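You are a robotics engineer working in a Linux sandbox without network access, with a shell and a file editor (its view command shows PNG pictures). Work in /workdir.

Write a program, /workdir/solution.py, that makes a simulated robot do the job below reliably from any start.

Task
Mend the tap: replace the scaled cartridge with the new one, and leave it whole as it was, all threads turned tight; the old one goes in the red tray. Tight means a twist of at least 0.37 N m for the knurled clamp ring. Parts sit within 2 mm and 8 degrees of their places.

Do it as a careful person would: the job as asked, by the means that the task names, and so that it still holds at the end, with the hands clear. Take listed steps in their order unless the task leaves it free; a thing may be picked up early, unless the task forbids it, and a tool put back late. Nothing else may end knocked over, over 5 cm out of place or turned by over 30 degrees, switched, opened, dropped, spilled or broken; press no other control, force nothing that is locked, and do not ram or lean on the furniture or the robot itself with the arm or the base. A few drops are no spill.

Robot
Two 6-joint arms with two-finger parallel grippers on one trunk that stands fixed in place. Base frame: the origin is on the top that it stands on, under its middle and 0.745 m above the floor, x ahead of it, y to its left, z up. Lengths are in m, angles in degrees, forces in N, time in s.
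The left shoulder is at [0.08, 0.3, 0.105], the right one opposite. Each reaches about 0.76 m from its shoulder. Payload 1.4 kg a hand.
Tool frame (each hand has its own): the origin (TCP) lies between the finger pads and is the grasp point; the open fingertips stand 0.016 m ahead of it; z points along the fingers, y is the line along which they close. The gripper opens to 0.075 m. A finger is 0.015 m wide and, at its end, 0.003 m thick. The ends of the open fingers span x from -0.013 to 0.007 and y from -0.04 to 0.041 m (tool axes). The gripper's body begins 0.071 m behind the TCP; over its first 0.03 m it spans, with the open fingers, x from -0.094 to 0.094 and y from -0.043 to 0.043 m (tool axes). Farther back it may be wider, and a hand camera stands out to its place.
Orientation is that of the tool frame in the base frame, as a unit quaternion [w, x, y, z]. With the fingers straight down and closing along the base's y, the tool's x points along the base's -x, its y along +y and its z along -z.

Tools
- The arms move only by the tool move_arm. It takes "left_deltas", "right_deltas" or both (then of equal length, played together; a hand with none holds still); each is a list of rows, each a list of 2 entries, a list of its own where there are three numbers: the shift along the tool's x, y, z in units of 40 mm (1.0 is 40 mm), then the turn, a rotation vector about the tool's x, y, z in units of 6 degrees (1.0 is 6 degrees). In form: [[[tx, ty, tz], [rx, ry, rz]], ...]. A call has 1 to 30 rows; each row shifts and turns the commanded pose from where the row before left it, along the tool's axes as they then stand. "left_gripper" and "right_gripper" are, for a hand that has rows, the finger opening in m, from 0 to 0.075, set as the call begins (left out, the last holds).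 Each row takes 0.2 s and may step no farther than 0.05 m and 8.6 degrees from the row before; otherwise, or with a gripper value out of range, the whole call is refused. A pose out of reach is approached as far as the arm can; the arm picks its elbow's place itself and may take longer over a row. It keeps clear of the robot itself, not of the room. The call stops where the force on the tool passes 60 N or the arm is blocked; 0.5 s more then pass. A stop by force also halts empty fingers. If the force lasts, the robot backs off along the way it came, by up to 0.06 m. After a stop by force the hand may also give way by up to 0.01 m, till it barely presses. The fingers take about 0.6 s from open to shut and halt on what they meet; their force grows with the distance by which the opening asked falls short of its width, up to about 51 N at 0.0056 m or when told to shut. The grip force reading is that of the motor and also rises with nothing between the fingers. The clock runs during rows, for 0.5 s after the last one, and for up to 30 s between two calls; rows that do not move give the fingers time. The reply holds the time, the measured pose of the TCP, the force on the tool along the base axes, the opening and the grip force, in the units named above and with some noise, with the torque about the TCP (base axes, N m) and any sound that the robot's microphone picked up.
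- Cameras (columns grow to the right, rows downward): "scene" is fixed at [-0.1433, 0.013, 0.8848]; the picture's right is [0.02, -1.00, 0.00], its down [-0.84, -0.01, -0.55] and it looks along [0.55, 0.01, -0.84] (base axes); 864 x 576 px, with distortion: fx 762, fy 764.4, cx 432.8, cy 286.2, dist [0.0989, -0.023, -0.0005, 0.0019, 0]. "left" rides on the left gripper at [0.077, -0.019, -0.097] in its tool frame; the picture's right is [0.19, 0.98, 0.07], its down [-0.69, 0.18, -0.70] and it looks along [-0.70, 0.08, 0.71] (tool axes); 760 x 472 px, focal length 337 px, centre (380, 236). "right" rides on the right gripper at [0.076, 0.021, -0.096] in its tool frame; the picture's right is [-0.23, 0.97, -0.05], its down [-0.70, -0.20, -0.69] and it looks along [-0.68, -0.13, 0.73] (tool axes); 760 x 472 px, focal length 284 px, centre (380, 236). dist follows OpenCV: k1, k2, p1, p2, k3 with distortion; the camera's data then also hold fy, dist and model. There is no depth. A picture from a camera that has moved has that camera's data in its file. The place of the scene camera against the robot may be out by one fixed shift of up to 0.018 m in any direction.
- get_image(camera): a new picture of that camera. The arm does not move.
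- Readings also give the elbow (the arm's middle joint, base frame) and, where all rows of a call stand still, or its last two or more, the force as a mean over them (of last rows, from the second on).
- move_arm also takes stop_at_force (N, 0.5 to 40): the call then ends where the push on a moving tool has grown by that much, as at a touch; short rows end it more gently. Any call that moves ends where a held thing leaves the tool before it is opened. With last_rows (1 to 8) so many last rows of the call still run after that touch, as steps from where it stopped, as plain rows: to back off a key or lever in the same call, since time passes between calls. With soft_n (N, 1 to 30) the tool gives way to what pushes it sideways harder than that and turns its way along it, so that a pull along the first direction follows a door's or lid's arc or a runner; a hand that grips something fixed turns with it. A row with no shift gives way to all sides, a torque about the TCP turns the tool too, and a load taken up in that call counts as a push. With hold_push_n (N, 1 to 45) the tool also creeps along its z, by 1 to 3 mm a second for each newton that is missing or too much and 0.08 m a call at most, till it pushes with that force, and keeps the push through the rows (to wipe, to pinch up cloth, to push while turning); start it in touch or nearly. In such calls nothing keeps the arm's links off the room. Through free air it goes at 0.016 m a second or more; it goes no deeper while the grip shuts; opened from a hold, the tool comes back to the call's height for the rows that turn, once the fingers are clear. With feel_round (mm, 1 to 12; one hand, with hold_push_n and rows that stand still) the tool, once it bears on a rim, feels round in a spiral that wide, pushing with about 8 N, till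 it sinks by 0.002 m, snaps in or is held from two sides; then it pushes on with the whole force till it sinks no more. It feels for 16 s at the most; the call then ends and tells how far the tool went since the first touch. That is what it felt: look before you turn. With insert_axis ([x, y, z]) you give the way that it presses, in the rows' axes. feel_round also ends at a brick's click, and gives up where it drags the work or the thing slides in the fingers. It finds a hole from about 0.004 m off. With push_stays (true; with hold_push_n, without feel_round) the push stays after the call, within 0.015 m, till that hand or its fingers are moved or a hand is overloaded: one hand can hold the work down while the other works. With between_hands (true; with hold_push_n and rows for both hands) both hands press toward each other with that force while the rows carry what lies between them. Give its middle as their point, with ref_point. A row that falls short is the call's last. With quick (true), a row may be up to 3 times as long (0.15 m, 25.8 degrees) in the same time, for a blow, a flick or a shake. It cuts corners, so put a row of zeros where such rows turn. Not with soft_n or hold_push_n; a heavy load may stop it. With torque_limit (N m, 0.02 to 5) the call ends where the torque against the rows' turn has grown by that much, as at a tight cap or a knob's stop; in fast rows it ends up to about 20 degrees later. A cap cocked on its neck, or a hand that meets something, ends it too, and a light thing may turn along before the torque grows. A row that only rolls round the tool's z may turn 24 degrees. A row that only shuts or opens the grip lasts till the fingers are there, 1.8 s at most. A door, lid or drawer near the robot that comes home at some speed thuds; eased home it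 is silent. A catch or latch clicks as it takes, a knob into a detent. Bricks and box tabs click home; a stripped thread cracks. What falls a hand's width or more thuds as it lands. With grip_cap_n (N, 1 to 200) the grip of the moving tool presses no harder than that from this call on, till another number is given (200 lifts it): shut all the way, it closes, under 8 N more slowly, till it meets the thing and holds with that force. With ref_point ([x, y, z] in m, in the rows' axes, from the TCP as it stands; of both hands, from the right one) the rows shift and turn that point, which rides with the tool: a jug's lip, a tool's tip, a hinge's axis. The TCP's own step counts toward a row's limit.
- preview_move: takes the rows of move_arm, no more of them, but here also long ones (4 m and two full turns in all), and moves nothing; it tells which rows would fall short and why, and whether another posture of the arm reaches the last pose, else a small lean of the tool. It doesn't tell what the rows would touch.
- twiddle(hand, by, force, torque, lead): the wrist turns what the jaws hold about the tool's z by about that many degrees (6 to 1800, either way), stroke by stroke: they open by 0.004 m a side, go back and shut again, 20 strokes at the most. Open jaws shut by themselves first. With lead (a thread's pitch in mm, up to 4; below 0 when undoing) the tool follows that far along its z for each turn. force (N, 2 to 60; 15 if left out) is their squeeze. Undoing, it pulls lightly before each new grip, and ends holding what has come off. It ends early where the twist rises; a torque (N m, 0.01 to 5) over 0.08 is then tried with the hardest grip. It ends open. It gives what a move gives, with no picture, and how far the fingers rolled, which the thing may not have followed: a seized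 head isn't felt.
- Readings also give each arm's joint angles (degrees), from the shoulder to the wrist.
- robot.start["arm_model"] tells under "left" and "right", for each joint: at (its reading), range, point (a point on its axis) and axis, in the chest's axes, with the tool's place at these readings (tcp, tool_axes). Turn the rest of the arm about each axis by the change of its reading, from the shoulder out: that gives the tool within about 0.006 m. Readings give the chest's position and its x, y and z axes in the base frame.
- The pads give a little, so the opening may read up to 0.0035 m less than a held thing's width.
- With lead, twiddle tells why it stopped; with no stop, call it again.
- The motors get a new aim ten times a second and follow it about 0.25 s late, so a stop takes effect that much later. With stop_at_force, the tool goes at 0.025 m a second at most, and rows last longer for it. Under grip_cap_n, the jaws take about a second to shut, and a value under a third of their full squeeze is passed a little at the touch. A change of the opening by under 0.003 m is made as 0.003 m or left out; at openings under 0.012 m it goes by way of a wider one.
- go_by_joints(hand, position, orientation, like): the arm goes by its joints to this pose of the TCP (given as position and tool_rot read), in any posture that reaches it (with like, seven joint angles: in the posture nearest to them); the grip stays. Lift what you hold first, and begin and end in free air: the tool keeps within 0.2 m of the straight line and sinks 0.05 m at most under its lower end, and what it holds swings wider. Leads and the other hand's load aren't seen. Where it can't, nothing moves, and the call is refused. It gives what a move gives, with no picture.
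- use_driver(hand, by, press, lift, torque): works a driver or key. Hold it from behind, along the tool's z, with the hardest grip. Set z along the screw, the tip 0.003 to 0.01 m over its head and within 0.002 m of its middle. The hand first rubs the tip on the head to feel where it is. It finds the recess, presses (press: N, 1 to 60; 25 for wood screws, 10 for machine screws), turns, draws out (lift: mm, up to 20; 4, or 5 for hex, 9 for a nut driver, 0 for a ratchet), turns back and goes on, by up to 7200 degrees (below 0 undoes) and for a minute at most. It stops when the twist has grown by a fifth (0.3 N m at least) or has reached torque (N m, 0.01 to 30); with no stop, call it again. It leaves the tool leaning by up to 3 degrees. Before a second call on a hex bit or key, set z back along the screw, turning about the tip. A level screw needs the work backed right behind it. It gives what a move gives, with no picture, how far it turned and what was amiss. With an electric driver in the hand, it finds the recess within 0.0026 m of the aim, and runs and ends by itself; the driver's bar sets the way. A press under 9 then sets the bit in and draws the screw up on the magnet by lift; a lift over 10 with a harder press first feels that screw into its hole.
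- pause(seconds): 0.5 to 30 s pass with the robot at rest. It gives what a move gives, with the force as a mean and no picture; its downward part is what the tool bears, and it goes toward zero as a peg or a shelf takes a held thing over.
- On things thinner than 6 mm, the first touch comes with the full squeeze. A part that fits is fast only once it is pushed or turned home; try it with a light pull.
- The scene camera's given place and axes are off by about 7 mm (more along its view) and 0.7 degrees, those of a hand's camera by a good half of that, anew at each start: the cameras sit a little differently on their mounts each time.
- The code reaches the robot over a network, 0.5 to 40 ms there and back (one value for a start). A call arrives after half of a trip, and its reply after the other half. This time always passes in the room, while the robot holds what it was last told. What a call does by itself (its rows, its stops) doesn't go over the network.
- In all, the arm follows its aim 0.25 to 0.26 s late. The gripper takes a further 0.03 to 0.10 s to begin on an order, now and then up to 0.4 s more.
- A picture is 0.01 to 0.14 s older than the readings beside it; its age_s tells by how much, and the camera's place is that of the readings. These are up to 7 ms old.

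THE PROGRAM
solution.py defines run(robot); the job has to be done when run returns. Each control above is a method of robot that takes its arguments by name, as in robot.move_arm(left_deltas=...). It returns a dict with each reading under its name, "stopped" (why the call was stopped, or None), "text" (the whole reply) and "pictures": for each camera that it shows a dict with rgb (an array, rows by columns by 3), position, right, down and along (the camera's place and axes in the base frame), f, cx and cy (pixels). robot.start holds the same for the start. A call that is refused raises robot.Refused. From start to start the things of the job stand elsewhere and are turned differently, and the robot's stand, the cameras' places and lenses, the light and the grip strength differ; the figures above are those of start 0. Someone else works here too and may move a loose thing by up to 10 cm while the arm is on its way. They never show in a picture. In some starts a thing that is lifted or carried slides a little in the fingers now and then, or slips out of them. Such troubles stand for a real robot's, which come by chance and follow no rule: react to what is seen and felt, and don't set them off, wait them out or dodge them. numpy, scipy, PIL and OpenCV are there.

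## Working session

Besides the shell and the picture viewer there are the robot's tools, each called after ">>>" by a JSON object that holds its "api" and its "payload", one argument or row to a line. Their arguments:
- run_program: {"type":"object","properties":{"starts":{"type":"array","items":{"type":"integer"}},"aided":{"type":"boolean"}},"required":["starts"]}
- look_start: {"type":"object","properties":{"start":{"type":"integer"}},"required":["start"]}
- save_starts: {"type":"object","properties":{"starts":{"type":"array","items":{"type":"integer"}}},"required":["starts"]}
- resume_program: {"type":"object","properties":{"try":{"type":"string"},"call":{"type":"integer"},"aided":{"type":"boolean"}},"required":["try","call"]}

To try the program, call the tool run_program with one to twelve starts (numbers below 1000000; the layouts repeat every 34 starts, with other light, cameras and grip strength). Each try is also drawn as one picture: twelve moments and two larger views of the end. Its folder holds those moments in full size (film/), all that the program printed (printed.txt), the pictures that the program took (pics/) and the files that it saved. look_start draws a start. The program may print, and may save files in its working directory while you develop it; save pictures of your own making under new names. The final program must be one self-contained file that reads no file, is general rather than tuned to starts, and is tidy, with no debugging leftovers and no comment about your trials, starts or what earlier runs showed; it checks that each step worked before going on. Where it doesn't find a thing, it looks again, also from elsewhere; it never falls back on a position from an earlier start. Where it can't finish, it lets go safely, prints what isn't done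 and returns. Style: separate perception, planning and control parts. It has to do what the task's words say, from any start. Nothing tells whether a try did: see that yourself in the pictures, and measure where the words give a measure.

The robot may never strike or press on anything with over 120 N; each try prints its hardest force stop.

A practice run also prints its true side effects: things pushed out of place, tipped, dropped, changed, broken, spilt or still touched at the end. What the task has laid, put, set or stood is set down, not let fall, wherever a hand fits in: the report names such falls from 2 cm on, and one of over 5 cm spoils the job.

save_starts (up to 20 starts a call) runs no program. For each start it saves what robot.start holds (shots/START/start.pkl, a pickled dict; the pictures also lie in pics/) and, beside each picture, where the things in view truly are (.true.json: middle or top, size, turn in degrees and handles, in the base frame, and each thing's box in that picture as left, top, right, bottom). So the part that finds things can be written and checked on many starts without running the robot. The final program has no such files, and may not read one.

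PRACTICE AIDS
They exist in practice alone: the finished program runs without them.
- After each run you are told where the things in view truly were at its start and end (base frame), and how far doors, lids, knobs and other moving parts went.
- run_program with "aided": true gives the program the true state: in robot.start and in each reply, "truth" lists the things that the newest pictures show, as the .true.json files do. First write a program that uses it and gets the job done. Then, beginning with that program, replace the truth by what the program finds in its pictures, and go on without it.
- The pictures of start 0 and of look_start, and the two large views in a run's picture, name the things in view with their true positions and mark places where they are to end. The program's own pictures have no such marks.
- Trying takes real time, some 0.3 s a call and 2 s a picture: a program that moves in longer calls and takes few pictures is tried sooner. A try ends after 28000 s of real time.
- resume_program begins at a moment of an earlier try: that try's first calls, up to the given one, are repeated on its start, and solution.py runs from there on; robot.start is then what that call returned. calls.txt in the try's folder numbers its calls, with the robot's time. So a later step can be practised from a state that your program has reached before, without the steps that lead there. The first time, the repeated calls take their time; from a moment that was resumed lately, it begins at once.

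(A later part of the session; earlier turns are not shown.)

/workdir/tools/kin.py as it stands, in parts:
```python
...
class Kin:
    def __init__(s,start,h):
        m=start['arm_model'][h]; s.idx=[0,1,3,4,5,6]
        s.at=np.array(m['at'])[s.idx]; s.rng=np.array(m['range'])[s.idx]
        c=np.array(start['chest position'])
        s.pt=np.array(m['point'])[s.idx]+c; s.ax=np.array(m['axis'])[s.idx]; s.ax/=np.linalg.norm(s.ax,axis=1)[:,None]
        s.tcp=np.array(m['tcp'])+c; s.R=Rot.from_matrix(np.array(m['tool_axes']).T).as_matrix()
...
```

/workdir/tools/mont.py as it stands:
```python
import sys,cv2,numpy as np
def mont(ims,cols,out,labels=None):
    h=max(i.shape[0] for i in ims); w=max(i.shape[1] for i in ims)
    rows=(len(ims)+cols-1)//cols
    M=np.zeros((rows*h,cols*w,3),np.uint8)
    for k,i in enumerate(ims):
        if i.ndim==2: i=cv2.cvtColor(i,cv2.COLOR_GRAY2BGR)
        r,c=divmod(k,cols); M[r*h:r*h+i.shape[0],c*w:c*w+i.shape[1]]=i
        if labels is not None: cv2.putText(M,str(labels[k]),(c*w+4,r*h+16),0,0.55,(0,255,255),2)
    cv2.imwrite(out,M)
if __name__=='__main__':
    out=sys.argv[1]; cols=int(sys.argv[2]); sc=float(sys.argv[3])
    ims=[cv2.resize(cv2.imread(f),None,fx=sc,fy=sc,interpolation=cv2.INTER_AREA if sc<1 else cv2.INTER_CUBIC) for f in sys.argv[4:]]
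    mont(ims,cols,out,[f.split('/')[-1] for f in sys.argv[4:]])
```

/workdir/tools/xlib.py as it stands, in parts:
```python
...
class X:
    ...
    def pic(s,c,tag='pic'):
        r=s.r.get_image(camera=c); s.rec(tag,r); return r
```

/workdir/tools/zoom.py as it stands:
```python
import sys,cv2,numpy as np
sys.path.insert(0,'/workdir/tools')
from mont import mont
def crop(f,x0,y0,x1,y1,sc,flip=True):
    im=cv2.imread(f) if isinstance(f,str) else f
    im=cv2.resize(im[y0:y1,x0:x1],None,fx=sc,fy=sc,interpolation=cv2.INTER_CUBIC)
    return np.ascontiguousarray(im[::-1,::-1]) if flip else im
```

View /workdir/view/a.png

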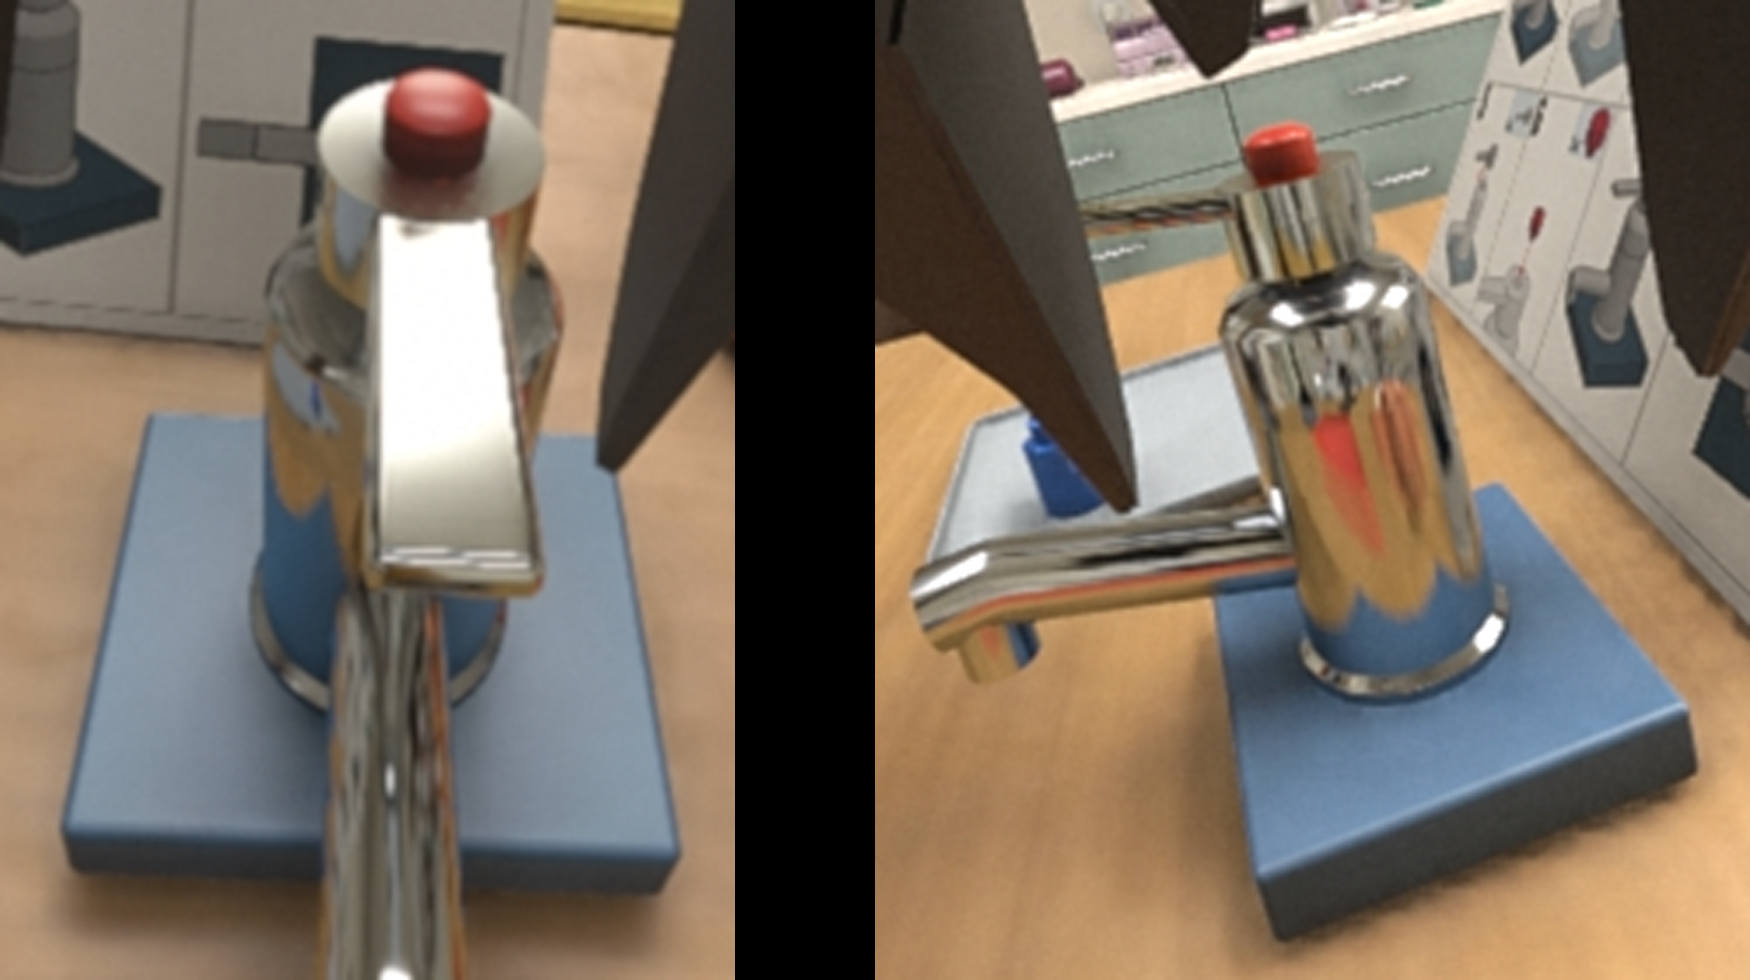

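```bash
cd /workdir; mkdir -p src; cat > src/a_geom.py <<'E'
import cv2
import numpy as np
from scipy import ndimage
from scipy.spatial.transform import Rotation

MM = 0.001
DEG = np.pi / 180
UP = np.array([0.0, 0.0, 1.0])


# ======================================================================================
# Geometry: a pose is a 4 x 4 matrix, in metres and radians
# ======================================================================================

def rotation(vector):
    return cv2.Rodrigues(np.asarray(vector, float))[0]


def rotation_vector(matrix):
    return Rotation.from_matrix(matrix[:3, :3]).as_rotvec()


def pose(position=(0, 0, 0), matrix=None):
    result = np.eye(4)
    result[:3, 3] = position
    if matrix is not None:
        result[:3, :3] = matrix
    return result


def shift(x=0.0, y=0.0, z=0.0):
    return pose((x, y, z))


def turn(x=0.0, y=0.0, z=0.0):
    return pose(matrix=rotation((x, y, z)))


def nudge(six):
    """The pose made of a shift (first three numbers) and a rotation vector (last three)."""
    return pose(six[:3], rotation(six[3:6]))


def as_six(T):
    return np.r_[T[:3, 3], rotation_vector(T)]


def inverse(T):
    return pose(-T[:3, :3].T @ T[:3, 3], T[:3, :3].T)


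def apply(T, points):
    return np.asarray(points, float) @ T[:3, :3].T + T[:3, 3]


def unit(v):
    return v / (np.linalg.norm(v, axis=-1, keepdims=True) + 1e-12)


def wrap(angle, period=2 * np.pi):
    return (angle + period / 2) % period - period / 2


def heading(T):
    return np.arctan2(T[1, 0] - T[0, 1], T[0, 0] + T[1, 1])


def lean_of(T):
    return np.arccos(np.clip(T[2, 2], -1, 1))


def blend(A, B, share):
    """The pose that share of the way from A to B."""
    step = rotation_vector(inverse(A) @ B)
    return pose(A[:3, 3] + share * (B[:3, 3] - A[:3, 3]), A[:3, :3] @ rotation(share * step))
E
cat > src/b_shapes.py <<'E'


# ======================================================================================
# Shapes: solids that tell their edges as seen from an eye, and what lies inside them
# ======================================================================================

class Solid:
    """Edges come as rows of: point (3), tangent (3), outward normal (3), faces turned to the eye (1)."""

    def __init__(self, frame, colour, weight):
        self.frame = np.eye(4) if frame is None else frame
        self.colour = colour
        self.weight = weight

    @staticmethod
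    def crease(points, tangents, first, second, eye, sharp):
        facing = (((eye - points) * first).sum(1) > 0) * 1 + (((eye - points) * second).sum(1) > 0)
        if not sharp:
            facing = facing % 2
        return np.c_[points, tangents, unit(first + second), facing]


class Lathe(Solid):
    """A body of revolution about z. The profile (radius, height in mm) runs counter-clockwise."""
    CELL = 0.25 * MM

    def __init__(self, profile, frame=None, colour=None, weight=1.0, counts=None):
        super().__init__(frame, colour, weight)
        self.profile = np.array(profile, float) * MM
        self.sides = np.roll(self.profile, -1, 0) - self.profile
        self.normals = unit(self.sides[:, ::-1] * [1, -1])
        self.counts = counts or (np.ceil(self.profile[:, 0] / (0.3 * MM)).astype(int),
                                 np.round(np.abs(self.sides[:, 1]) / (1.6 * MM)).astype(int))
        self.low, self.high = self.profile[:, 1].min(), self.profile[:, 1].max()
        self.centre = np.array([0, 0, (self.low + self.high) / 2])
        self.radius = np.hypot(self.profile[:, 0].max(), (self.high - self.low) / 2)
        self.section = None

    def edges(self, eye):
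        rows = []
        bearing, distance = np.arctan2(eye[1], eye[0]), np.hypot(eye[0], eye[1])
        for i, (r, z) in enumerate(self.profile):
            before, after = self.normals[i - 1], self.normals[i]
            if self.counts[0][i]:
                angle = (np.arange(self.counts[0][i]) + 0.5) * 2 * np.pi / self.counts[0][i]
                out = np.c_[np.cos(angle), np.sin(angle), 0 * angle]
                rows.append(self.crease(out * r + UP * z, np.cross(UP, out), out * before[0] + UP * before[1],
                                        out * after[0] + UP * after[1], eye, before @ after < 0.75))
            count = self.counts[1][i]
            if count and after[0] > 0.05:
                cosine = (r - after[1] * (eye[2] - z) / after[0]) / max(distance, 1e-6)
                along = self.profile[i] + np.outer((np.arange(count) + 0.5) / count, self.sides[i])
                for side in (-1, 1):
                    angle = bearing + side * np.arccos(np.clip(cosine, -1, 1))
                    out = np.array([np.cos(angle), np.sin(angle), 0])
                    rest = np.r_[unit(out * self.sides[i, 0] + UP * self.sides[i, 1]),
                                 out * after[0] + UP * after[1], abs(cosine) < 1]
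                    rows.append(np.c_[along[:, :1] * out + along[:, 1:] * UP, np.tile(rest, (count, 1))])
        return np.vstack(rows)

    def contains(self, points):
        if self.section is None:
            corners = (self.profile - [0, self.low]) / self.CELL + [0, 2]
            corners[self.profile[:, 0] == 0, 0] = -4
            size = corners.max(0).astype(int) + 4
            image = np.zeros((size[1], size[0]), np.uint8)
            cv2.fillPoly(image, [np.round(corners * 16).astype(np.int32)], 1, shift=4)
            self.section = cv2.erode(image, np.ones((3, 3), np.uint8)) > 0
        rows, columns = self.section.shape
        column = np.minimum(np.hypot(points[..., 0], points[..., 1]) / self.CELL + 0.5, columns - 1)
        row = np.clip((points[..., 2] - self.low) / self.CELL + 2.5, 0, rows - 1)
        return self.section[row.astype(int), column.astype(int)]


class Loft(Solid):
    """A body of rectangular sections along z, each (z, x from, x to, y from, y to) in mm."""

    def __init__(self, sections, frame=None, colour=None, weight=1.0, counts=None, spacing=2.0):
        super().__init__(frame, colour, weight)
        self.sections = np.array(sections, float) * MM
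        corners = np.array([[(x0, y0, z), (x1, y0, z), (x1, y1, z), (x0, y1, z)]
                            for z, x0, x1, y0, y1 in self.sections])
        across = np.roll(corners, -1, 1) - corners
        rise = corners[1:] - corners[:-1]
        walls = unit(np.cross(across[:-1], rise))
        self.lines = [(corners[k, i], rise[k, i], walls[k, i - 1], walls[k, i])
                      for k in range(len(rise)) for i in range(4)]
        self.lines += [(corners[k, i], across[k, i], walls[k, i], cap)
                       for k, cap in ((0, -UP), (-1, UP)) for i in range(4)]
        self.counts = counts or [max(2, int(np.linalg.norm(line[1]) / (spacing * MM))) for line in self.lines]
        self.centre = corners.mean((0, 1))
        self.radius = np.linalg.norm(corners - self.centre, axis=2).max()
        share = np.concatenate([(np.arange(n) + 0.7) / (n + 0.4) for n in self.counts])[:, None]
        start, step, self.first, self.second = np.repeat(np.array(self.lines), self.counts, 0).transpose(1, 0, 2)
        self.points, self.tangents = start + share * step, unit(step)

    def edges(self, eye):
        return self.crease(self.points, self.tangents, self.first, self.second, eye, True)

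    def contains(self, points):
        z, margin = points[..., 2], 0.15 * MM
        x0, x1, y0, y1 = (np.interp(z, self.sections[:, 0], self.sections[:, k]) for k in range(1, 5))
        return ((z > self.sections[0, 0] + margin) & (z < self.sections[-1, 0] - margin)
                & (points[..., 0] > x0 + margin) & (points[..., 0] < x1 - margin)
                & (points[..., 1] > y0 + margin) & (points[..., 1] < y1 - margin))


def box(x, y, z, **options):
    return Loft([(z[0], *x, *y), (z[1], *x, *y)], **options)


def rod(start, end, radius, **options):
    """A cylinder between two points (mm)."""
    start, step = np.array(start, float), np.array(end, float) - start
    length = np.linalg.norm(step)
    axis = np.cross(UP, step)
    frame = pose(start * MM, rotation(unit(axis) * np.arccos(step[2] / length)))
    return Lathe([(0, 0), (radius, 0), (radius, length), (0, length)], frame, **options)
E
cat > src/c_fit.py <<'E'


# ======================================================================================
# Perception, part 1: pictures, and fitting solids to their edges
# ======================================================================================

class Picture:
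    """One picture with its lens and the camera's pose as the robot gives it."""

    def __init__(self, data):
        self.rgb = np.asarray(data["rgb"]).astype(np.float32)
        self.height, self.width = self.rgb.shape[:2]
        self.focal = np.array([data["f"], data.get("fy", data["f"])], float)
        self.centre = np.array([data["cx"], data["cy"]], float) - 0.5
        axes = Rotation.from_matrix(np.array([data["right"], data["down"], data["along"]], float).T)
        self.given = pose(data["position"], axes.as_matrix())
        if data.get("dist") is not None and np.any(data["dist"]):
            lens = np.array([[self.focal[0], 0, self.centre[0]], [0, self.focal[1], self.centre[1]], [0, 0, 1]])
            self.rgb = cv2.undistort(self.rgb, lens, np.array(data["dist"], float))
        self.smooth = cv2.GaussianBlur(self.rgb, (0, 0), 0.6)

    def project(self, points):
        return points[..., :2] / np.maximum(points[..., 2:], 1e-3) * self.focal + self.centre

    def rays(self, pixels):
        flat = (np.asarray(pixels, float) - self.centre) / self.focal
        return unit(np.concatenate([flat, np.ones_like(flat[..., :1])], -1))

    def shows(self, pixels, margin=2):
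        return ((pixels >= margin) & (pixels < [self.width - 1 - margin, self.height - 1 - margin])).all(-1)

    def sample(self, pixels, image=None):
        grid = np.asarray(pixels, np.float32)
        flat = grid.reshape(-1, grid.shape[-2] if grid.ndim > 2 else 1, 2)
        image = self.smooth if image is None else image
        values = cv2.remap(image, flat, None, cv2.INTER_LINEAR, borderMode=cv2.BORDER_REPLICATE)
        return values.reshape(grid.shape[:-1] + image.shape[2:])


def tint(rgb, colour):
    """How strongly pixels lean to a colour; only differences between neighbours matter."""
    red, green, blue = np.moveaxis(np.log(np.maximum(rgb, 0) + 12.0), -1, 0)
    if colour == "blue":
        return blue - red
    if colour == "red":
        return red - green
    if colour == "brass":
        return (red + green) / 2 - blue
    return -(red + green + blue) / 3


def hidden(points, solids):
    """Which points (camera frame) lie behind any of the solids, given as (solid, pose in the camera frame)."""
    result = np.zeros(len(points), bool)
    distance = np.linalg.norm(points, axis=1)
    rays = points / distance[:, None]
    for solid, T in solids:
        T = T @ solid.frame
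        centre = apply(T, solid.centre)
        middle = rays @ centre
        half = np.sqrt(np.maximum(solid.radius ** 2 - (centre @ centre - middle ** 2), 0))
        near, far = np.maximum(middle - half, 0.005), np.minimum(middle + half, distance - 0.6 * MM)
        chosen = np.flatnonzero((far > near) & ~result)
        if len(chosen):
            steps = np.linspace(0, 1, int(np.clip(solid.radius / (0.9 * MM), 16, 56))) ** 1.4
            depth = far[chosen, None] - steps * (far - near)[chosen, None]
            result[chosen] = solid.contains(apply(inverse(T), rays[chosen, None] * depth[..., None])).any(1)
    return result


def edge_rows(solids):
    """The edges of all solids that have a weight, in the camera frame."""
    rows = []
    for solid, T in solids:
        if solid.weight > 0:
            T = T @ solid.frame
            own = solid.edges(inverse(T)[:3, 3])
            R = T[:3, :3].T
            rows.append(np.c_[own[:, :3] @ R + T[:3, 3], own[:, 3:6] @ R, own[:, 6:9] @ R, own[:, 9]])
    return rows


class Outline:
    """The visible edge points of posed solids in one picture, with the picture's edges near each."""
    CANDIDATES = 3

    def __init__(self, picture, solids):
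        self.picture = picture
        rows = edge_rows(solids)
        drawn = [solid for solid, _ in solids if solid.weight > 0]
        owner = np.repeat(np.arange(len(drawn)), [len(r) for r in rows])
        rows = np.vstack(rows)
        pixels = picture.project(rows[:, :3])
        along = picture.project(rows[:, :3] + 0.1 * MM * rows[:, 3:6]) - pixels
        keep = np.flatnonzero((rows[:, 9] > 0) & (rows[:, 2] > 0.02) & picture.shows(pixels, 3))
        keep = keep[~hidden(rows[keep, :3], solids)]
        self.index, self.drawn, self.owner = keep, drawn, owner[keep]
        self.points, self.pixels, self.along = rows[keep, :3], pixels[keep], unit(along[keep])
        normal = self.along[:, ::-1] * [1, -1]
        outward = picture.project(self.points + 0.1 * MM * rows[keep, 6:9]) - self.pixels
        self.normal = normal * np.where((outward * normal).sum(1) < 0, -1, 1)[:, None]
        self.rim = rows[keep, 9] == 1
        self.weight = np.array([solid.weight for solid in drawn])[self.owner]

    def strength(self, reach):
        """Edge strength (0 to 1) and raw contrast along each point's normal, in steps of half a pixel."""
        offsets = np.arange(-2 * int(reach) - 5, 2 * int(reach) + 6) * 0.5
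        line = self.pixels[:, None] + offsets[:, None] * self.normal[:, None]
        strips = [self.picture.sample(line + k * self.along[:, None]) for k in (-1.3, 0, 1.3)]
        profile = sum(strips) / 3
        contrast = np.linalg.norm(profile[:, 5:-3] - profile[:, 3:-5], axis=2)
        sideways = np.linalg.norm(strips[2] - strips[0], axis=2)[:, 4:-4] / 2.6
        level = profile.mean(2)[:, 4:-4]
        strength = contrast ** 2 / (contrast ** 2 + (3.0 + 0.05 * level) ** 2 + 6 * sideways ** 2)
        for k, solid in enumerate(self.drawn):
            rows = np.flatnonzero((self.owner == k) & self.rim)
            if solid.colour and len(rows):
                own = tint(profile[rows], solid.colour)
                strength[rows] *= np.clip(0.15 + (own[:, :-8] - own[:, 8:]) / 0.25, 0.05, 1.6)
        return offsets[4:-4], strength * self.picture.shows(line[:, 4:-4], 1), contrast

    def search(self, reach):
        offsets, strength, contrast = self.strength(reach)
        left, middle, right = contrast[:, :-2], contrast[:, 1:-1], contrast[:, 2:]
        nearby = ndimage.maximum_filter1d(contrast, 11, axis=1)[:, 1:-1]
        score = np.where((middle >= left) & (middle > right), strength[:, 1:-1] * middle / (nearby + 1e-6), 0)
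        fine = offsets[1:-1] + 0.25 * np.clip((left - right) / np.minimum(left - 2 * middle + right, -1e-6), -1, 1)
        best = np.argsort(-score * np.exp(-0.5 * (fine / (reach + 1)) ** 2), axis=1)[:, :self.CANDIDATES]
        self.found, self.score = np.take_along_axis(fine, best, 1), np.take_along_axis(score, best, 1)

    def offsets(self, solids):
        """How far each point has moved along its normal when the solids are posed anew."""
        moved = np.vstack(edge_rows(solids))[self.index, :3]
        return ((self.picture.project(moved) - self.pixels) * self.normal).sum(1)


class Fit:
    """Finds the numbers for which posed solids best meet the edges in pictures.

    scene(numbers) gives a list of (picture, [(solid, pose in the camera frame), ...]). The numbers start at
    zero, and spread is their prior standard deviation (a vector) or covariance (a matrix).
    """
    SHARED = 5.0  # neighbouring edge points share their errors, so this many count as one

    def __init__(self, scene, spread, reaches=(8, 4, 2), start=None):
        spread = np.asarray(spread, float)
        prior = np.diag(spread ** 2) if spread.ndim == 1 else spread
        self.scene, self.prior = scene, np.linalg.inv(prior)
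        self.numbers = np.zeros(len(prior)) if start is None else np.array(start, float)
        self.steps = np.minimum(np.sqrt(np.diag(prior)) * 0.01, 1e-4)
        self.covariance, self.support, self.count, self.total = prior, 0.0, 0, 0.0
        for reach in reaches:
            self.refine(reach)

    def refine(self, reach):
        self.outlines = [Outline(picture, solids) for picture, solids in self.scene(self.numbers)]
        used = [k for k, outline in enumerate(self.outlines) if len(outline.index)]
        self.count = sum(len(outline.index) for outline in self.outlines)
        if self.count < 8:
            self.support = self.total = 0.0
            return
        slopes = []
        for step in np.diag(self.steps):
            views = self.scene(self.numbers + step)
            slopes.append(np.concatenate([self.outlines[k].offsets(views[k][1]) for k in used]) / step.sum())
        slopes = np.array(slopes).T
        for k in used:
            self.outlines[k].search(reach)
        found, score, weight = (np.concatenate([getattr(self.outlines[k], name) for k in used])
                                for name in ("found", "score", "weight"))
        change = np.zeros(len(self.numbers))
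        for sigma in np.geomspace(0.6 * reach, max(0.2 * reach, 0.55), 8):
            misses = found - (slopes @ change)[:, None]
            match = score * np.exp(-0.5 * (misses / sigma) ** 2)
            share = match / (match.sum(1, keepdims=True) + 0.2)
            trust = weight / (self.SHARED * (0.7 * sigma) ** 2)
            information = slopes.T @ (slopes * (trust * share.sum(1))[:, None]) + self.prior
            pull = slopes.T @ (trust * (share * misses).sum(1)) - self.prior @ (self.numbers + change)
            change += np.linalg.solve(information, pull)
        self.numbers = self.numbers + change
        self.covariance = np.linalg.inv(information)
        self.agreement = np.minimum((score * np.exp(-0.5 * (misses / 0.8) ** 2)).max(1), 1)
        self.total = float(self.agreement @ weight)
        self.support = self.total / weight.sum()
E
cat > tools/dev.py <<'E'
import sys,pickle,glob,json,os,time
sys.path.insert(0,'/workdir/tools')
for _f in sorted(glob.glob('/workdir/src/[a-y]_*.py')): exec(compile(open(_f).read(),_f,'exec'))
from mont import mont
np.set_printoptions(precision=2,suppress=True,linewidth=170)
def overlay(pic,solids,sc=3,pad=25,roi=None,flip=True,size=None):
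    o=Outline(pic,solids)
    if roi is None:
        px=o.pixels if len(o.pixels) else np.array([[0,0],[pic.width,pic.height]])
        x0,y0=np.maximum(px.min(0)-pad,0).astype(int); x1,y1=np.minimum(px.max(0)+pad,[pic.width,pic.height]).astype(int)
    else: x0,y0,x1,y1=roi
    if size: sc=size/max(x1-x0,y1-y0)
    im=cv2.resize(pic.rgb[y0:y1,x0:x1,::-1].astype(np.uint8),None,fx=sc,fy=sc,interpolation=cv2.INTER_CUBIC)
    for p,r in zip(o.pixels,o.rim):
        q=((p-[x0,y0]+0.5)*sc-0.5)*16
        cv2.circle(im,(int(q[0]),int(q[1])),14,(0,255,0) if r else (255,0,255),-1,cv2.LINE_AA,4)
    return np.ascontiguousarray(im[::-1,::-1]) if flip else im
def q2T(p,q): return pose(p,Rotation.from_quat([q[1],q[2],q[3],q[0]]).as_matrix())
def loadlog(run):
    """list of dicts: cam, pic, reading(last)"""
    L=pickle.load(open(glob.glob(f'/workdir/runs/{run}*/log.pkl')[0],'rb')); out=[]; last=None
    for tag,r in L:
        if 'left_position' in r: last=r
        for c,p in r.get('pictures',{}).items():
            out.append(dict(tag=tag,cam=c,pic=Picture(p),read=last,truth=r.get('truth'),
                tool=q2T(last[c+'_position'],last[c+'_tool_rot']) if c!='scene' else None))
    return out,L
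def mm(T):
    s=as_six(T); return np.r_[s[:3]*1000,s[3:]/DEG]
E
cat > /tmp/t1.py <<'E'
exec(open('/workdir/tools/dev.py').read())
for s in range(0,40,3):
    d=pickle.load(open(f'/workdir/shots/{s}/start.pkl','rb'))
    o=[]
    for h in ('left','right'):
        P=Picture(d['pictures'][h]); M=inverse(q2T(d[h+'_position'],d[h+'_tool_rot']))@P.given
        o.append(f"{M[:3,3]*1000} al {M[:3,2]} rt {M[:3,0]} f {P.focal[0]:.0f} {P.width}x{P.height} {'dist' in d['pictures'][h]}")
    print(s,*o,np.array(d['left_position']))
ims=[cv2.resize(cv2.imread(f'/workdir/shots/{s}/pics/000_left.png')[::-1,::-1],None,fx=.5,fy=.5,interpolation=cv2.INTER_AREA) for s in range(1,17)]
mont(ims,4,'/workdir/view/a.png')
E
python3 /tmp/t1.py
```

```text
0 [ 76.66 -19.99 -96.21] al [-0.7   0.09  0.71] rt [0.19 0.98 0.06] f 337 760x472 False [ 76.7   21.98 -96.26] al [-0.68 -0.13  0.73] rt [-0.23  0.97 -0.05] f 284 760x472 False [0.4  0.3  0.11]
3 [ 81.55 -15.18 -96.12] al [-0.61  0.18  0.78] rt [0.31 0.95 0.03] f 284 760x472 False [ 84.64  11.09 -96.88] al [-0.6  -0.17  0.79] rt [-0.18  0.98  0.07] f 275 760x472 False [0.4  0.3  0.12]
6 [ 80.36 -20.13 -93.75] al [-0.61  0.16  0.77] rt [ 0.16  0.98 -0.07] f 340 760x472 False [ 82.56  11.84 -95.26] al [-0.68 -0.19  0.7 ] rt [-0.3   0.95 -0.04] f 289 760x472 False [0.4  0.3  0.12]
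9 [ 81.8  -20.47 -92.28] al [-0.6   0.06  0.79] rt [0.17 0.98 0.06] f 281 760x472 False [ 83.61  21.81 -93.97] al [-0.62 -0.14  0.77] rt [-0.23  0.97 -0.01] f 335 760x472 False [0.4  0.3  0.12]
12 [ 80.93 -21.83 -91.53] al [-0.68  0.21  0.7 ] rt [0.3  0.95 0.  ] f 276 760x472 False [ 80.42  19.73 -93.77] al [-0.57 -0.16  0.81] rt [-0.28  0.96 -0.  ] f 338 760x472 False [0.4  0.3  0.12]
15 [ 85.43 -14.19 -94.39] al [-0.61  0.1   0.78] rt [ 0.12  0.99 -0.04] f 268 760x472 False [ 77.34  18.38 -93.91] al [-0.58 -0.15  0.8 ] rt [-0.17  0.98  0.06] f 306 760x472 False [0.4  0.3  0.12]
18 [ 83.85 -22.98 -95.54] al [-0.63  0.11  0.77] rt [ 0.16  0.99 -0.01] f 316 760x472 False [ 82.73  11.15 -97.1 ] al [-0.62 -0.11  0.78] rt [-0.18  0.98 -0.01] f 271 760x472 False [0.4  0.3  0.12]
21 [ 77.99 -12.62 -93.89] al [-0.65  0.19  0.74] rt [ 0.18  0.98 -0.08] f 283 760x472 False [ 79.98  12.48 -96.55] al [-0.66 -0.17  0.73] rt [-0.19  0.98  0.05] f 305 760x472 False [0.4  0.3  0.12]
24 [ 79.86 -21.08 -96.57] al [-0.69  0.13  0.72] rt [0.19 0.98 0.  ] f 305 760x472 False [ 79.93  20.23 -94.08] al [-0.64 -0.16  0.75] rt [-0.21  0.98  0.02] f 304 760x472 False [0.4  0.3  0.12]
27 [ 81.69 -20.03 -94.35] al [-0.67  0.07  0.74] rt [ 0.11  0.99 -0.  ] f 335 760x472 False [ 86.14  15.46 -97.67] al [-0.61 -0.16  0.77] rt [-0.19  0.98  0.05] f 275 760x472 False [0.4  0.3  0.12]
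30 [ 81.79 -18.65 -95.31] al [-0.64  0.2   0.75] rt [ 0.18  0.98 -0.11] f 277 760x472 False [ 79.44  13.04 -94.31] al [-0.6  -0.12  0.79] rt [-0.18  0.98  0.02] f 275 760x472 False [0.4  0.3  0.12]
33 [ 77.99 -20.33 -93.59] al [-0.59  0.05  0.81] rt [0.16 0.99 0.05] f 341 760x472 False [ 82.99  20.88 -94.75] al [-0.71 -0.12  0.7 ] rt [-0.25  0.97 -0.08] f 284 760x472 False [0.4  0.3  0.12]
36 [ 87.82 -13.26 -96.36] al [-0.67  0.12  0.74] rt [0.2  0.98 0.02] f 338 760x472 False [ 75.56  16.51 -94.13] al [-0.68 -0.1   0.73] rt [-0.22  0.97 -0.07] f 324 760x472 False [0.4  0.3  0.12]
39 [ 81.42 -20.09 -96.06] al [-0.64  0.11  0.76] rt [ 0.14  0.99 -0.02] f 278 760x472 False [ 82.92  17.06 -97.18] al [-0.69 -0.15  0.71] rt [-0.23  0.97 -0.02] f 279 760x472 False [0.39 0.3  0.12]
```

View /workdir/view/a.png

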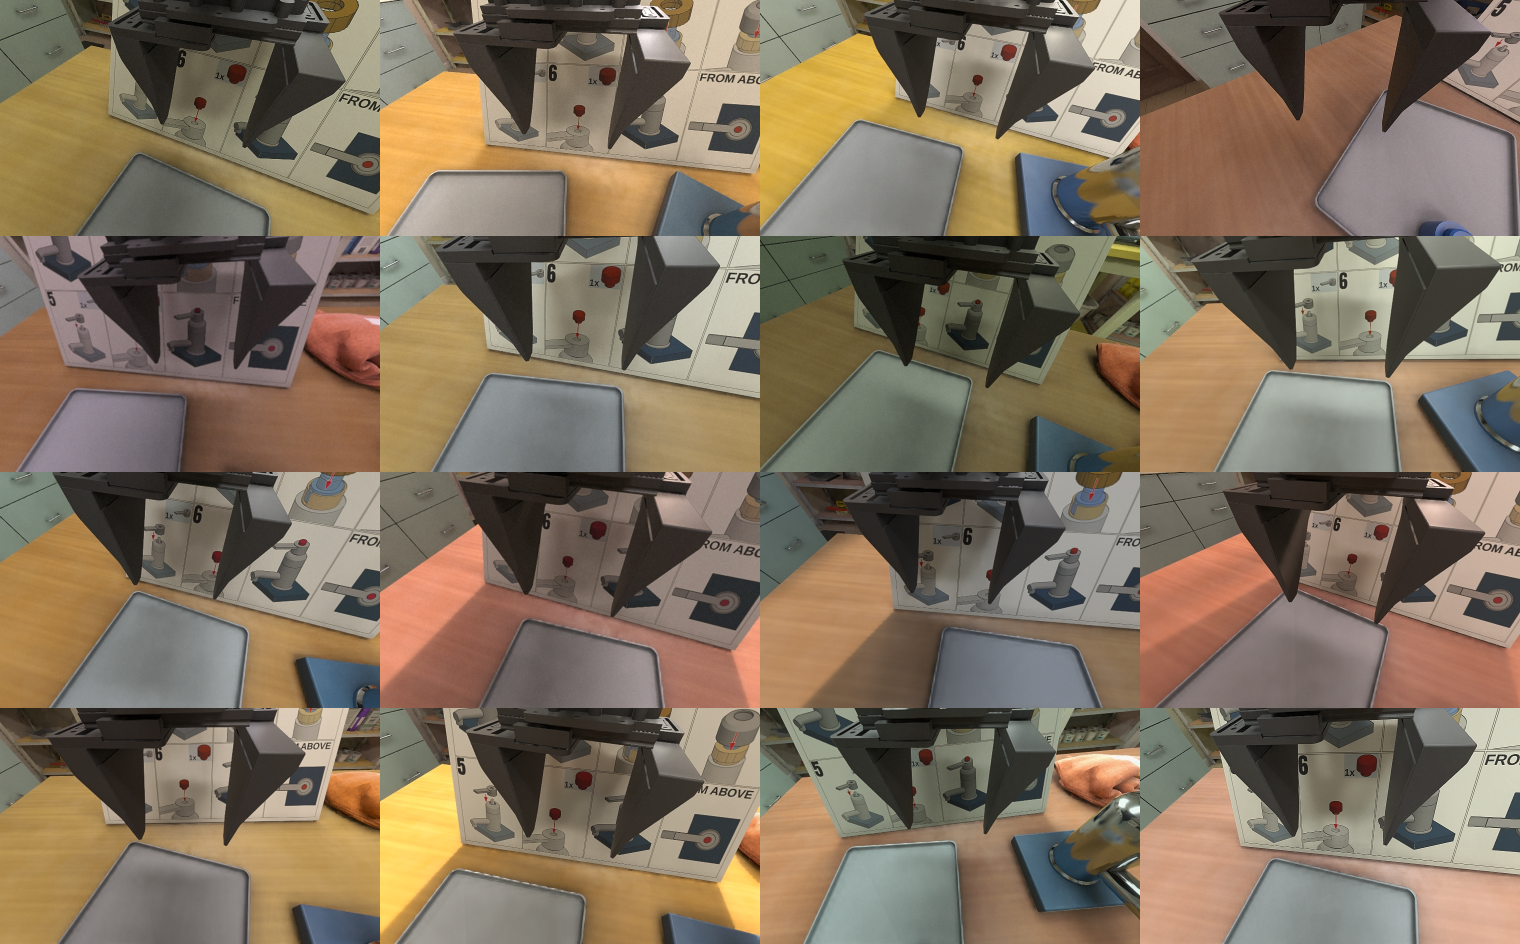

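```bash
cd /workdir; cat > /tmp/t1.py <<'E'
exec(open('/workdir/tools/dev.py').read())
from zoom import crop
def fingers(w,S):
    a=[(z,x0,x1,w/2,w/2+t) for z,x0,x1,t in S]; b=[(z,x0,x1,-w/2-t,-w/2) for z,x0,x1,t in S]
    return [Loft(a,colour='dark'),Loft(b,colour='dark')]
S=[(-60,-28,28,27),(-10,-10,10,7),(14,-4,4,2.5)]
ims=[]
for s,h in ((8,'left'),(8,'right')):
    d=pickle.load(open(f'/workdir/shots/{s}/start.pkl','rb'))
    P=Picture(d['pictures'][h]); M=inverse(P.given)@q2T(d[h+'_position'],d[h+'_tool_rot'])
    P.rgb=255*(P.rgb/255)**0.6
    ims.append(overlay(P,[(f,M) for f in fingers(75,S)],size=850))
R='runs/004_start0/pics/'
g=lambda f:(255*(cv2.imread(f)/255)**0.6).astype(np.uint8)
ims+= [crop(g(R+'025_right.png'),360,240,520,410,3),crop(g(R+'024_left.png'),0,130,210,400,2)]
mont(ims,2,'/workdir/view/a.png')
E
python3 /tmp/t1.py
```

```text
(no output)
```

View /workdir/view/a.png

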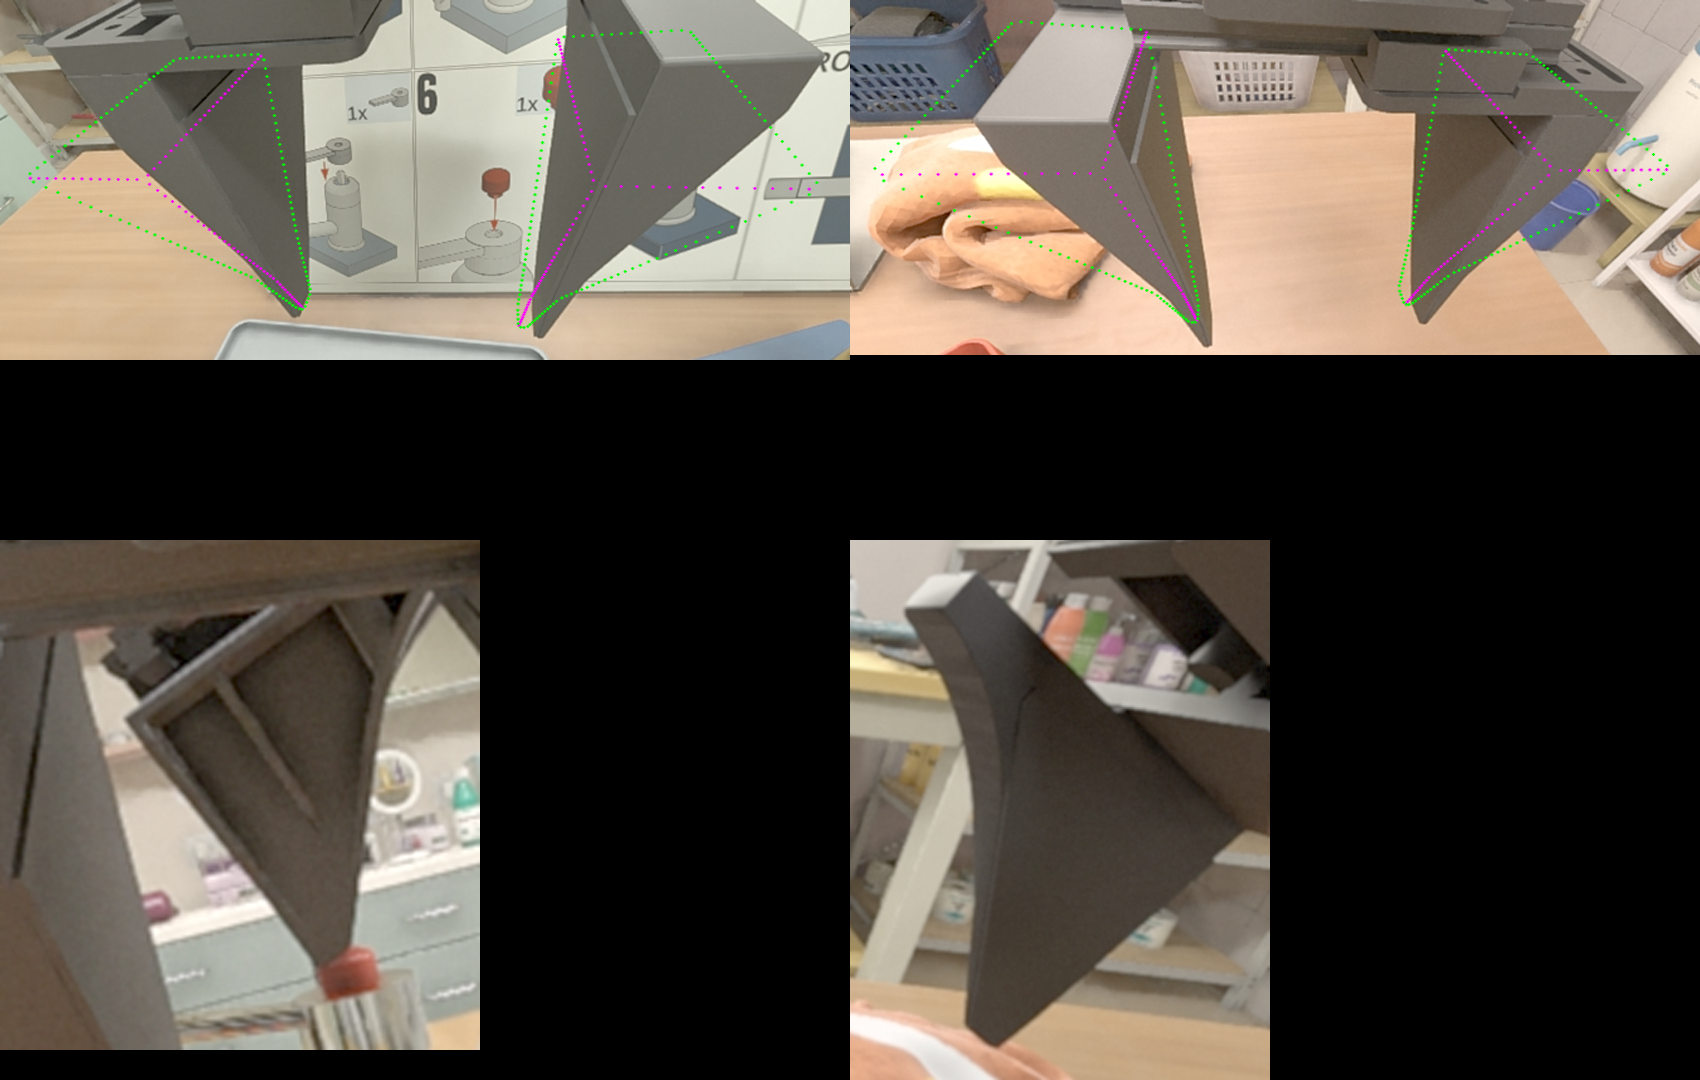

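```bash
cd /workdir; cat >> tools/dev.py <<'E'
def bundle(items,g0,gs,rounds=((10,6),(6,3),(3,2),(2,),(2,)),verbose=True,minsup=0.0):
    """items: list of (scene(g,l), local spread). g0 dict name->value, gs dict/number sigma (same units)."""
    names=list(g0); g=np.array([g0[n] for n in names],float); gi=g.copy()
    sg=np.array([gs.get(n,gs.get('*')) if isinstance(gs,dict) else gs for n in names],float)
    loc=[None]*len(items); D=lambda v:dict(zip(names,v))
    for reaches in rounds:
        H=np.diag(1/sg**2); b=-(g-gi)/sg**2; sups=[]
        for i,(sc,sp) in enumerate(items):
            f=Fit(lambda l:sc(D(g),l),sp,reaches,loc[i]); loc[i]=f.numbers; sups.append(f.support)
            if f.support<minsup: continue
            outs=[Outline(p,s) for p,s in sc(D(g),f.numbers)]; J=[]
            n=len(f.numbers)
            for k in range(n+len(g)):
                d=np.zeros(n+len(g)); d[k]=1e-5 if k<n else 0.01
                v=sc(D(g+d[n:]),f.numbers+d[:n])
                J.append(np.concatenate([o.offsets(x[1]) for o,x in zip(outs,v)])/d[k])
            J=np.array(J).T; J[np.abs(J)>1e5]=0
            r=reaches[-1]
            for o in outs: o.search(r)
            found,score,w=(np.concatenate([getattr(o,a) for o in outs]) for a in ('found','score','weight'))
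            s=max(0.45*r,0.6); m=score*np.exp(-0.5*(found/s)**2); sh=m/(m.sum(1,keepdims=True)+0.2); t=w/(5*(0.7*s)**2)
            A=J.T@(J*(t*sh.sum(1))[:,None]); c=J.T@(t*(sh*found).sum(1))
            A[:n,:n]+=f.prior; c[:n]-=f.prior@f.numbers
            K=np.linalg.solve(A[:n,:n],A[:n,n:]).T
            H+=A[n:,n:]-K@A[:n,n:]; b+=c[n:]-K@c[:n]
        g=g+np.linalg.solve(H,b); sd=np.sqrt(np.diag(np.linalg.inv(H)))
    if verbose: print(' '.join(f'{n}={v:.2f}({s:.2f})' for n,v,s in zip(names,g,sd))); print('support',np.array(sups))
    return D(g),loc
E
cat > /tmp/t1.py <<'E'
exec(open('/workdir/tools/dev.py').read())
C={}
def fingers(w,g):
    Z=[-38,-10,4,g['zt']]
    a=[(z,g[f'a{k}'],g[f'b{k}'],w/2+g['dy'],w/2+g[f't{k}']) for k,z in enumerate(Z)]
    b=[(z,-g[f'b{k}'],-g[f'a{k}'],-w/2-g[f'u{k}'],-w/2-g['dy']) for k,z in enumerate(Z)]
    cnt=[14]*4+[10]*4+[10]*4+[0]*4+[3,2,3,2]
    return [Loft(a,colour='dark',counts=cnt),Loft(b,colour='dark',counts=cnt)]
g0=dict(zt=16,dy=0)
for k,(a,b,t,u) in enumerate([(-24,14,14,15),(-13,8,6,6),(-8,5.5,3.5,3.5),(-3.5,3.5,2.5,2.5)]):
    g0.update({f'a{k}':a,f'b{k}':b,f't{k}':t,f'u{k}':u})
items=[];keep=[]
def add(P,tool,w):
    M=inverse(P.given)@tool
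    items.append((lambda g,l:[(P,[(f,nudge(l)@M) for f in fingers(w,g)])],[3*MM]*3+[0.3*DEG]*3)); keep.append(P)
for s in range(0,40):
  for h in ('left','right'):
    d=pickle.load(open(f'/workdir/shots/{s}/start.pkl','rb'))
    add(Picture(d['pictures'][h]),q2T(d[h+'_position'],d[h+'_tool_rot']),75)
g,loc=bundle(items,g0,{'*':3,'dy':0.01},rounds=((20,14,8),(10,6),(6,4),(4,3),(3,2),(2,),(2,)))
loc=np.array(loc); print(loc.mean(0)*1000,loc.std(0)*1000)
pickle.dump((g,loc),open('/tmp/fing.pkl','wb'))
ims=[]
for i in (16,17,30,41):
    P=keep[i];P.rgb=255*(P.rgb/255)**0.6
    ims.append(overlay(*items[i][0](g,loc[i])[0],size=850))
mont(ims,2,'/workdir/view/a.png')
E
time python3 /tmp/t1.py
```

```text
zt=16.73(0.18) dy=-0.00(0.01) a0=-23.33(0.10) b0=15.91(0.09) t0=13.32(0.09) u0=23.80(0.30) a1=-16.34(0.09) b1=12.89(0.07) t1=5.43(0.07) u1=3.87(0.08) a2=-9.17(0.09) b2=13.44(0.08) t2=2.98(0.06) u2=5.22(0.06) a3=-7.55(0.12) b3=9.54(0.09) t3=3.16(0.08) u3=4.02(0.09)
support [0.37 0.42 0.31 0.4  0.43 0.43 0.42 0.45 0.39 0.33 0.39 0.46 0.42 0.43 0.4  0.46 0.27 0.43 0.47 0.41 0.27 0.4  0.41 0.41 0.44 0.4  0.39 0.39 0.22 0.47 0.44 0.41 0.46
 0.41 0.41 0.44 0.37 0.43 0.42 0.48 0.4  0.43 0.36 0.44 0.45 0.43 0.4  0.44 0.39 0.43 0.41 0.44 0.41 0.39 0.4  0.41 0.43 0.47 0.46 0.45 0.46 0.42 0.4  0.44 0.39 0.43
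 0.4  0.5  0.39 0.43 0.39 0.42 0.38 0.4  0.39 0.41 0.5  0.42 0.41 0.46]
[-0.02  3.52  1.22  1.36 -2.55  3.29] [2.81 2.22 3.69 6.9  5.2  3.46]
real	0m15.320s
user	0m14.559s
sys	0m0.810s
```

View /workdir/view/a.png

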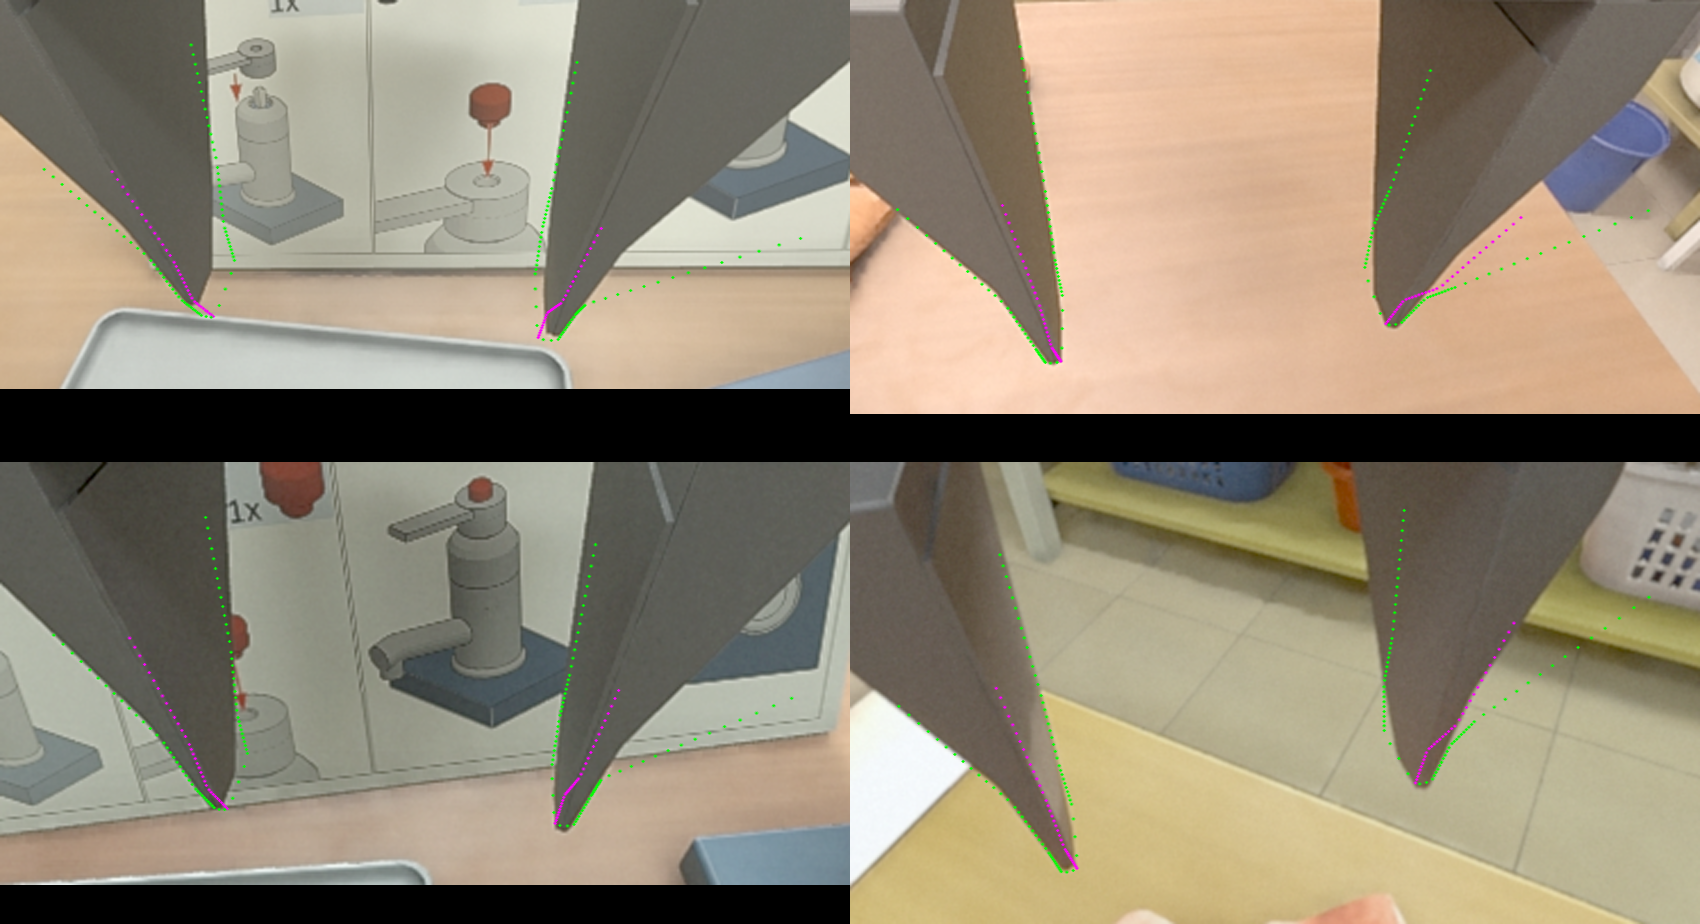

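```bash
cd /workdir; cat > /tmp/t2.py <<'E'
exec(open('/workdir/tools/dev.py').read())
# rectify the pictures onto the inner faces of the fingers and average
ims=[]
for h in ('left','right'):
  for sy in (1,-1):
    acc=[]
    for s in range(0,40):
        d=pickle.load(open(f'/workdir/shots/{s}/start.pkl','rb')); P=Picture(d['pictures'][h]); M=inverse(P.given)@q2T(d[h+'_position'],d[h+'_tool_rot'])
        xs=np.arange(-40,40,0.2); zs=np.arange(-70,30,0.2); X,Z=np.meshgrid(xs,zs)
        pts=np.stack([X,0*X+sy*37.5,Z],-1)*MM
        acc.append(P.sample(P.project(apply(M,pts))).mean(2))
    im=cv2.cvtColor((255*(np.median(acc,0)/255)**.6).astype(np.uint8),cv2.COLOR_GRAY2BGR)
    for v in range(0,500,50): cv2.line(im,(0,v),(400,v),(0,255,0) if v==350 else (0,120,0))
    for v in range(0,400,50): cv2.line(im,(v,0),(v,500),(0,255,0) if v==200 else (0,120,0))
    ims.append(im)
mont(ims,4,'/workdir/view/a.png',['L+','L-','R+','R-'])
E
python3 /tmp/t2.py
```

```text
(no output)
```

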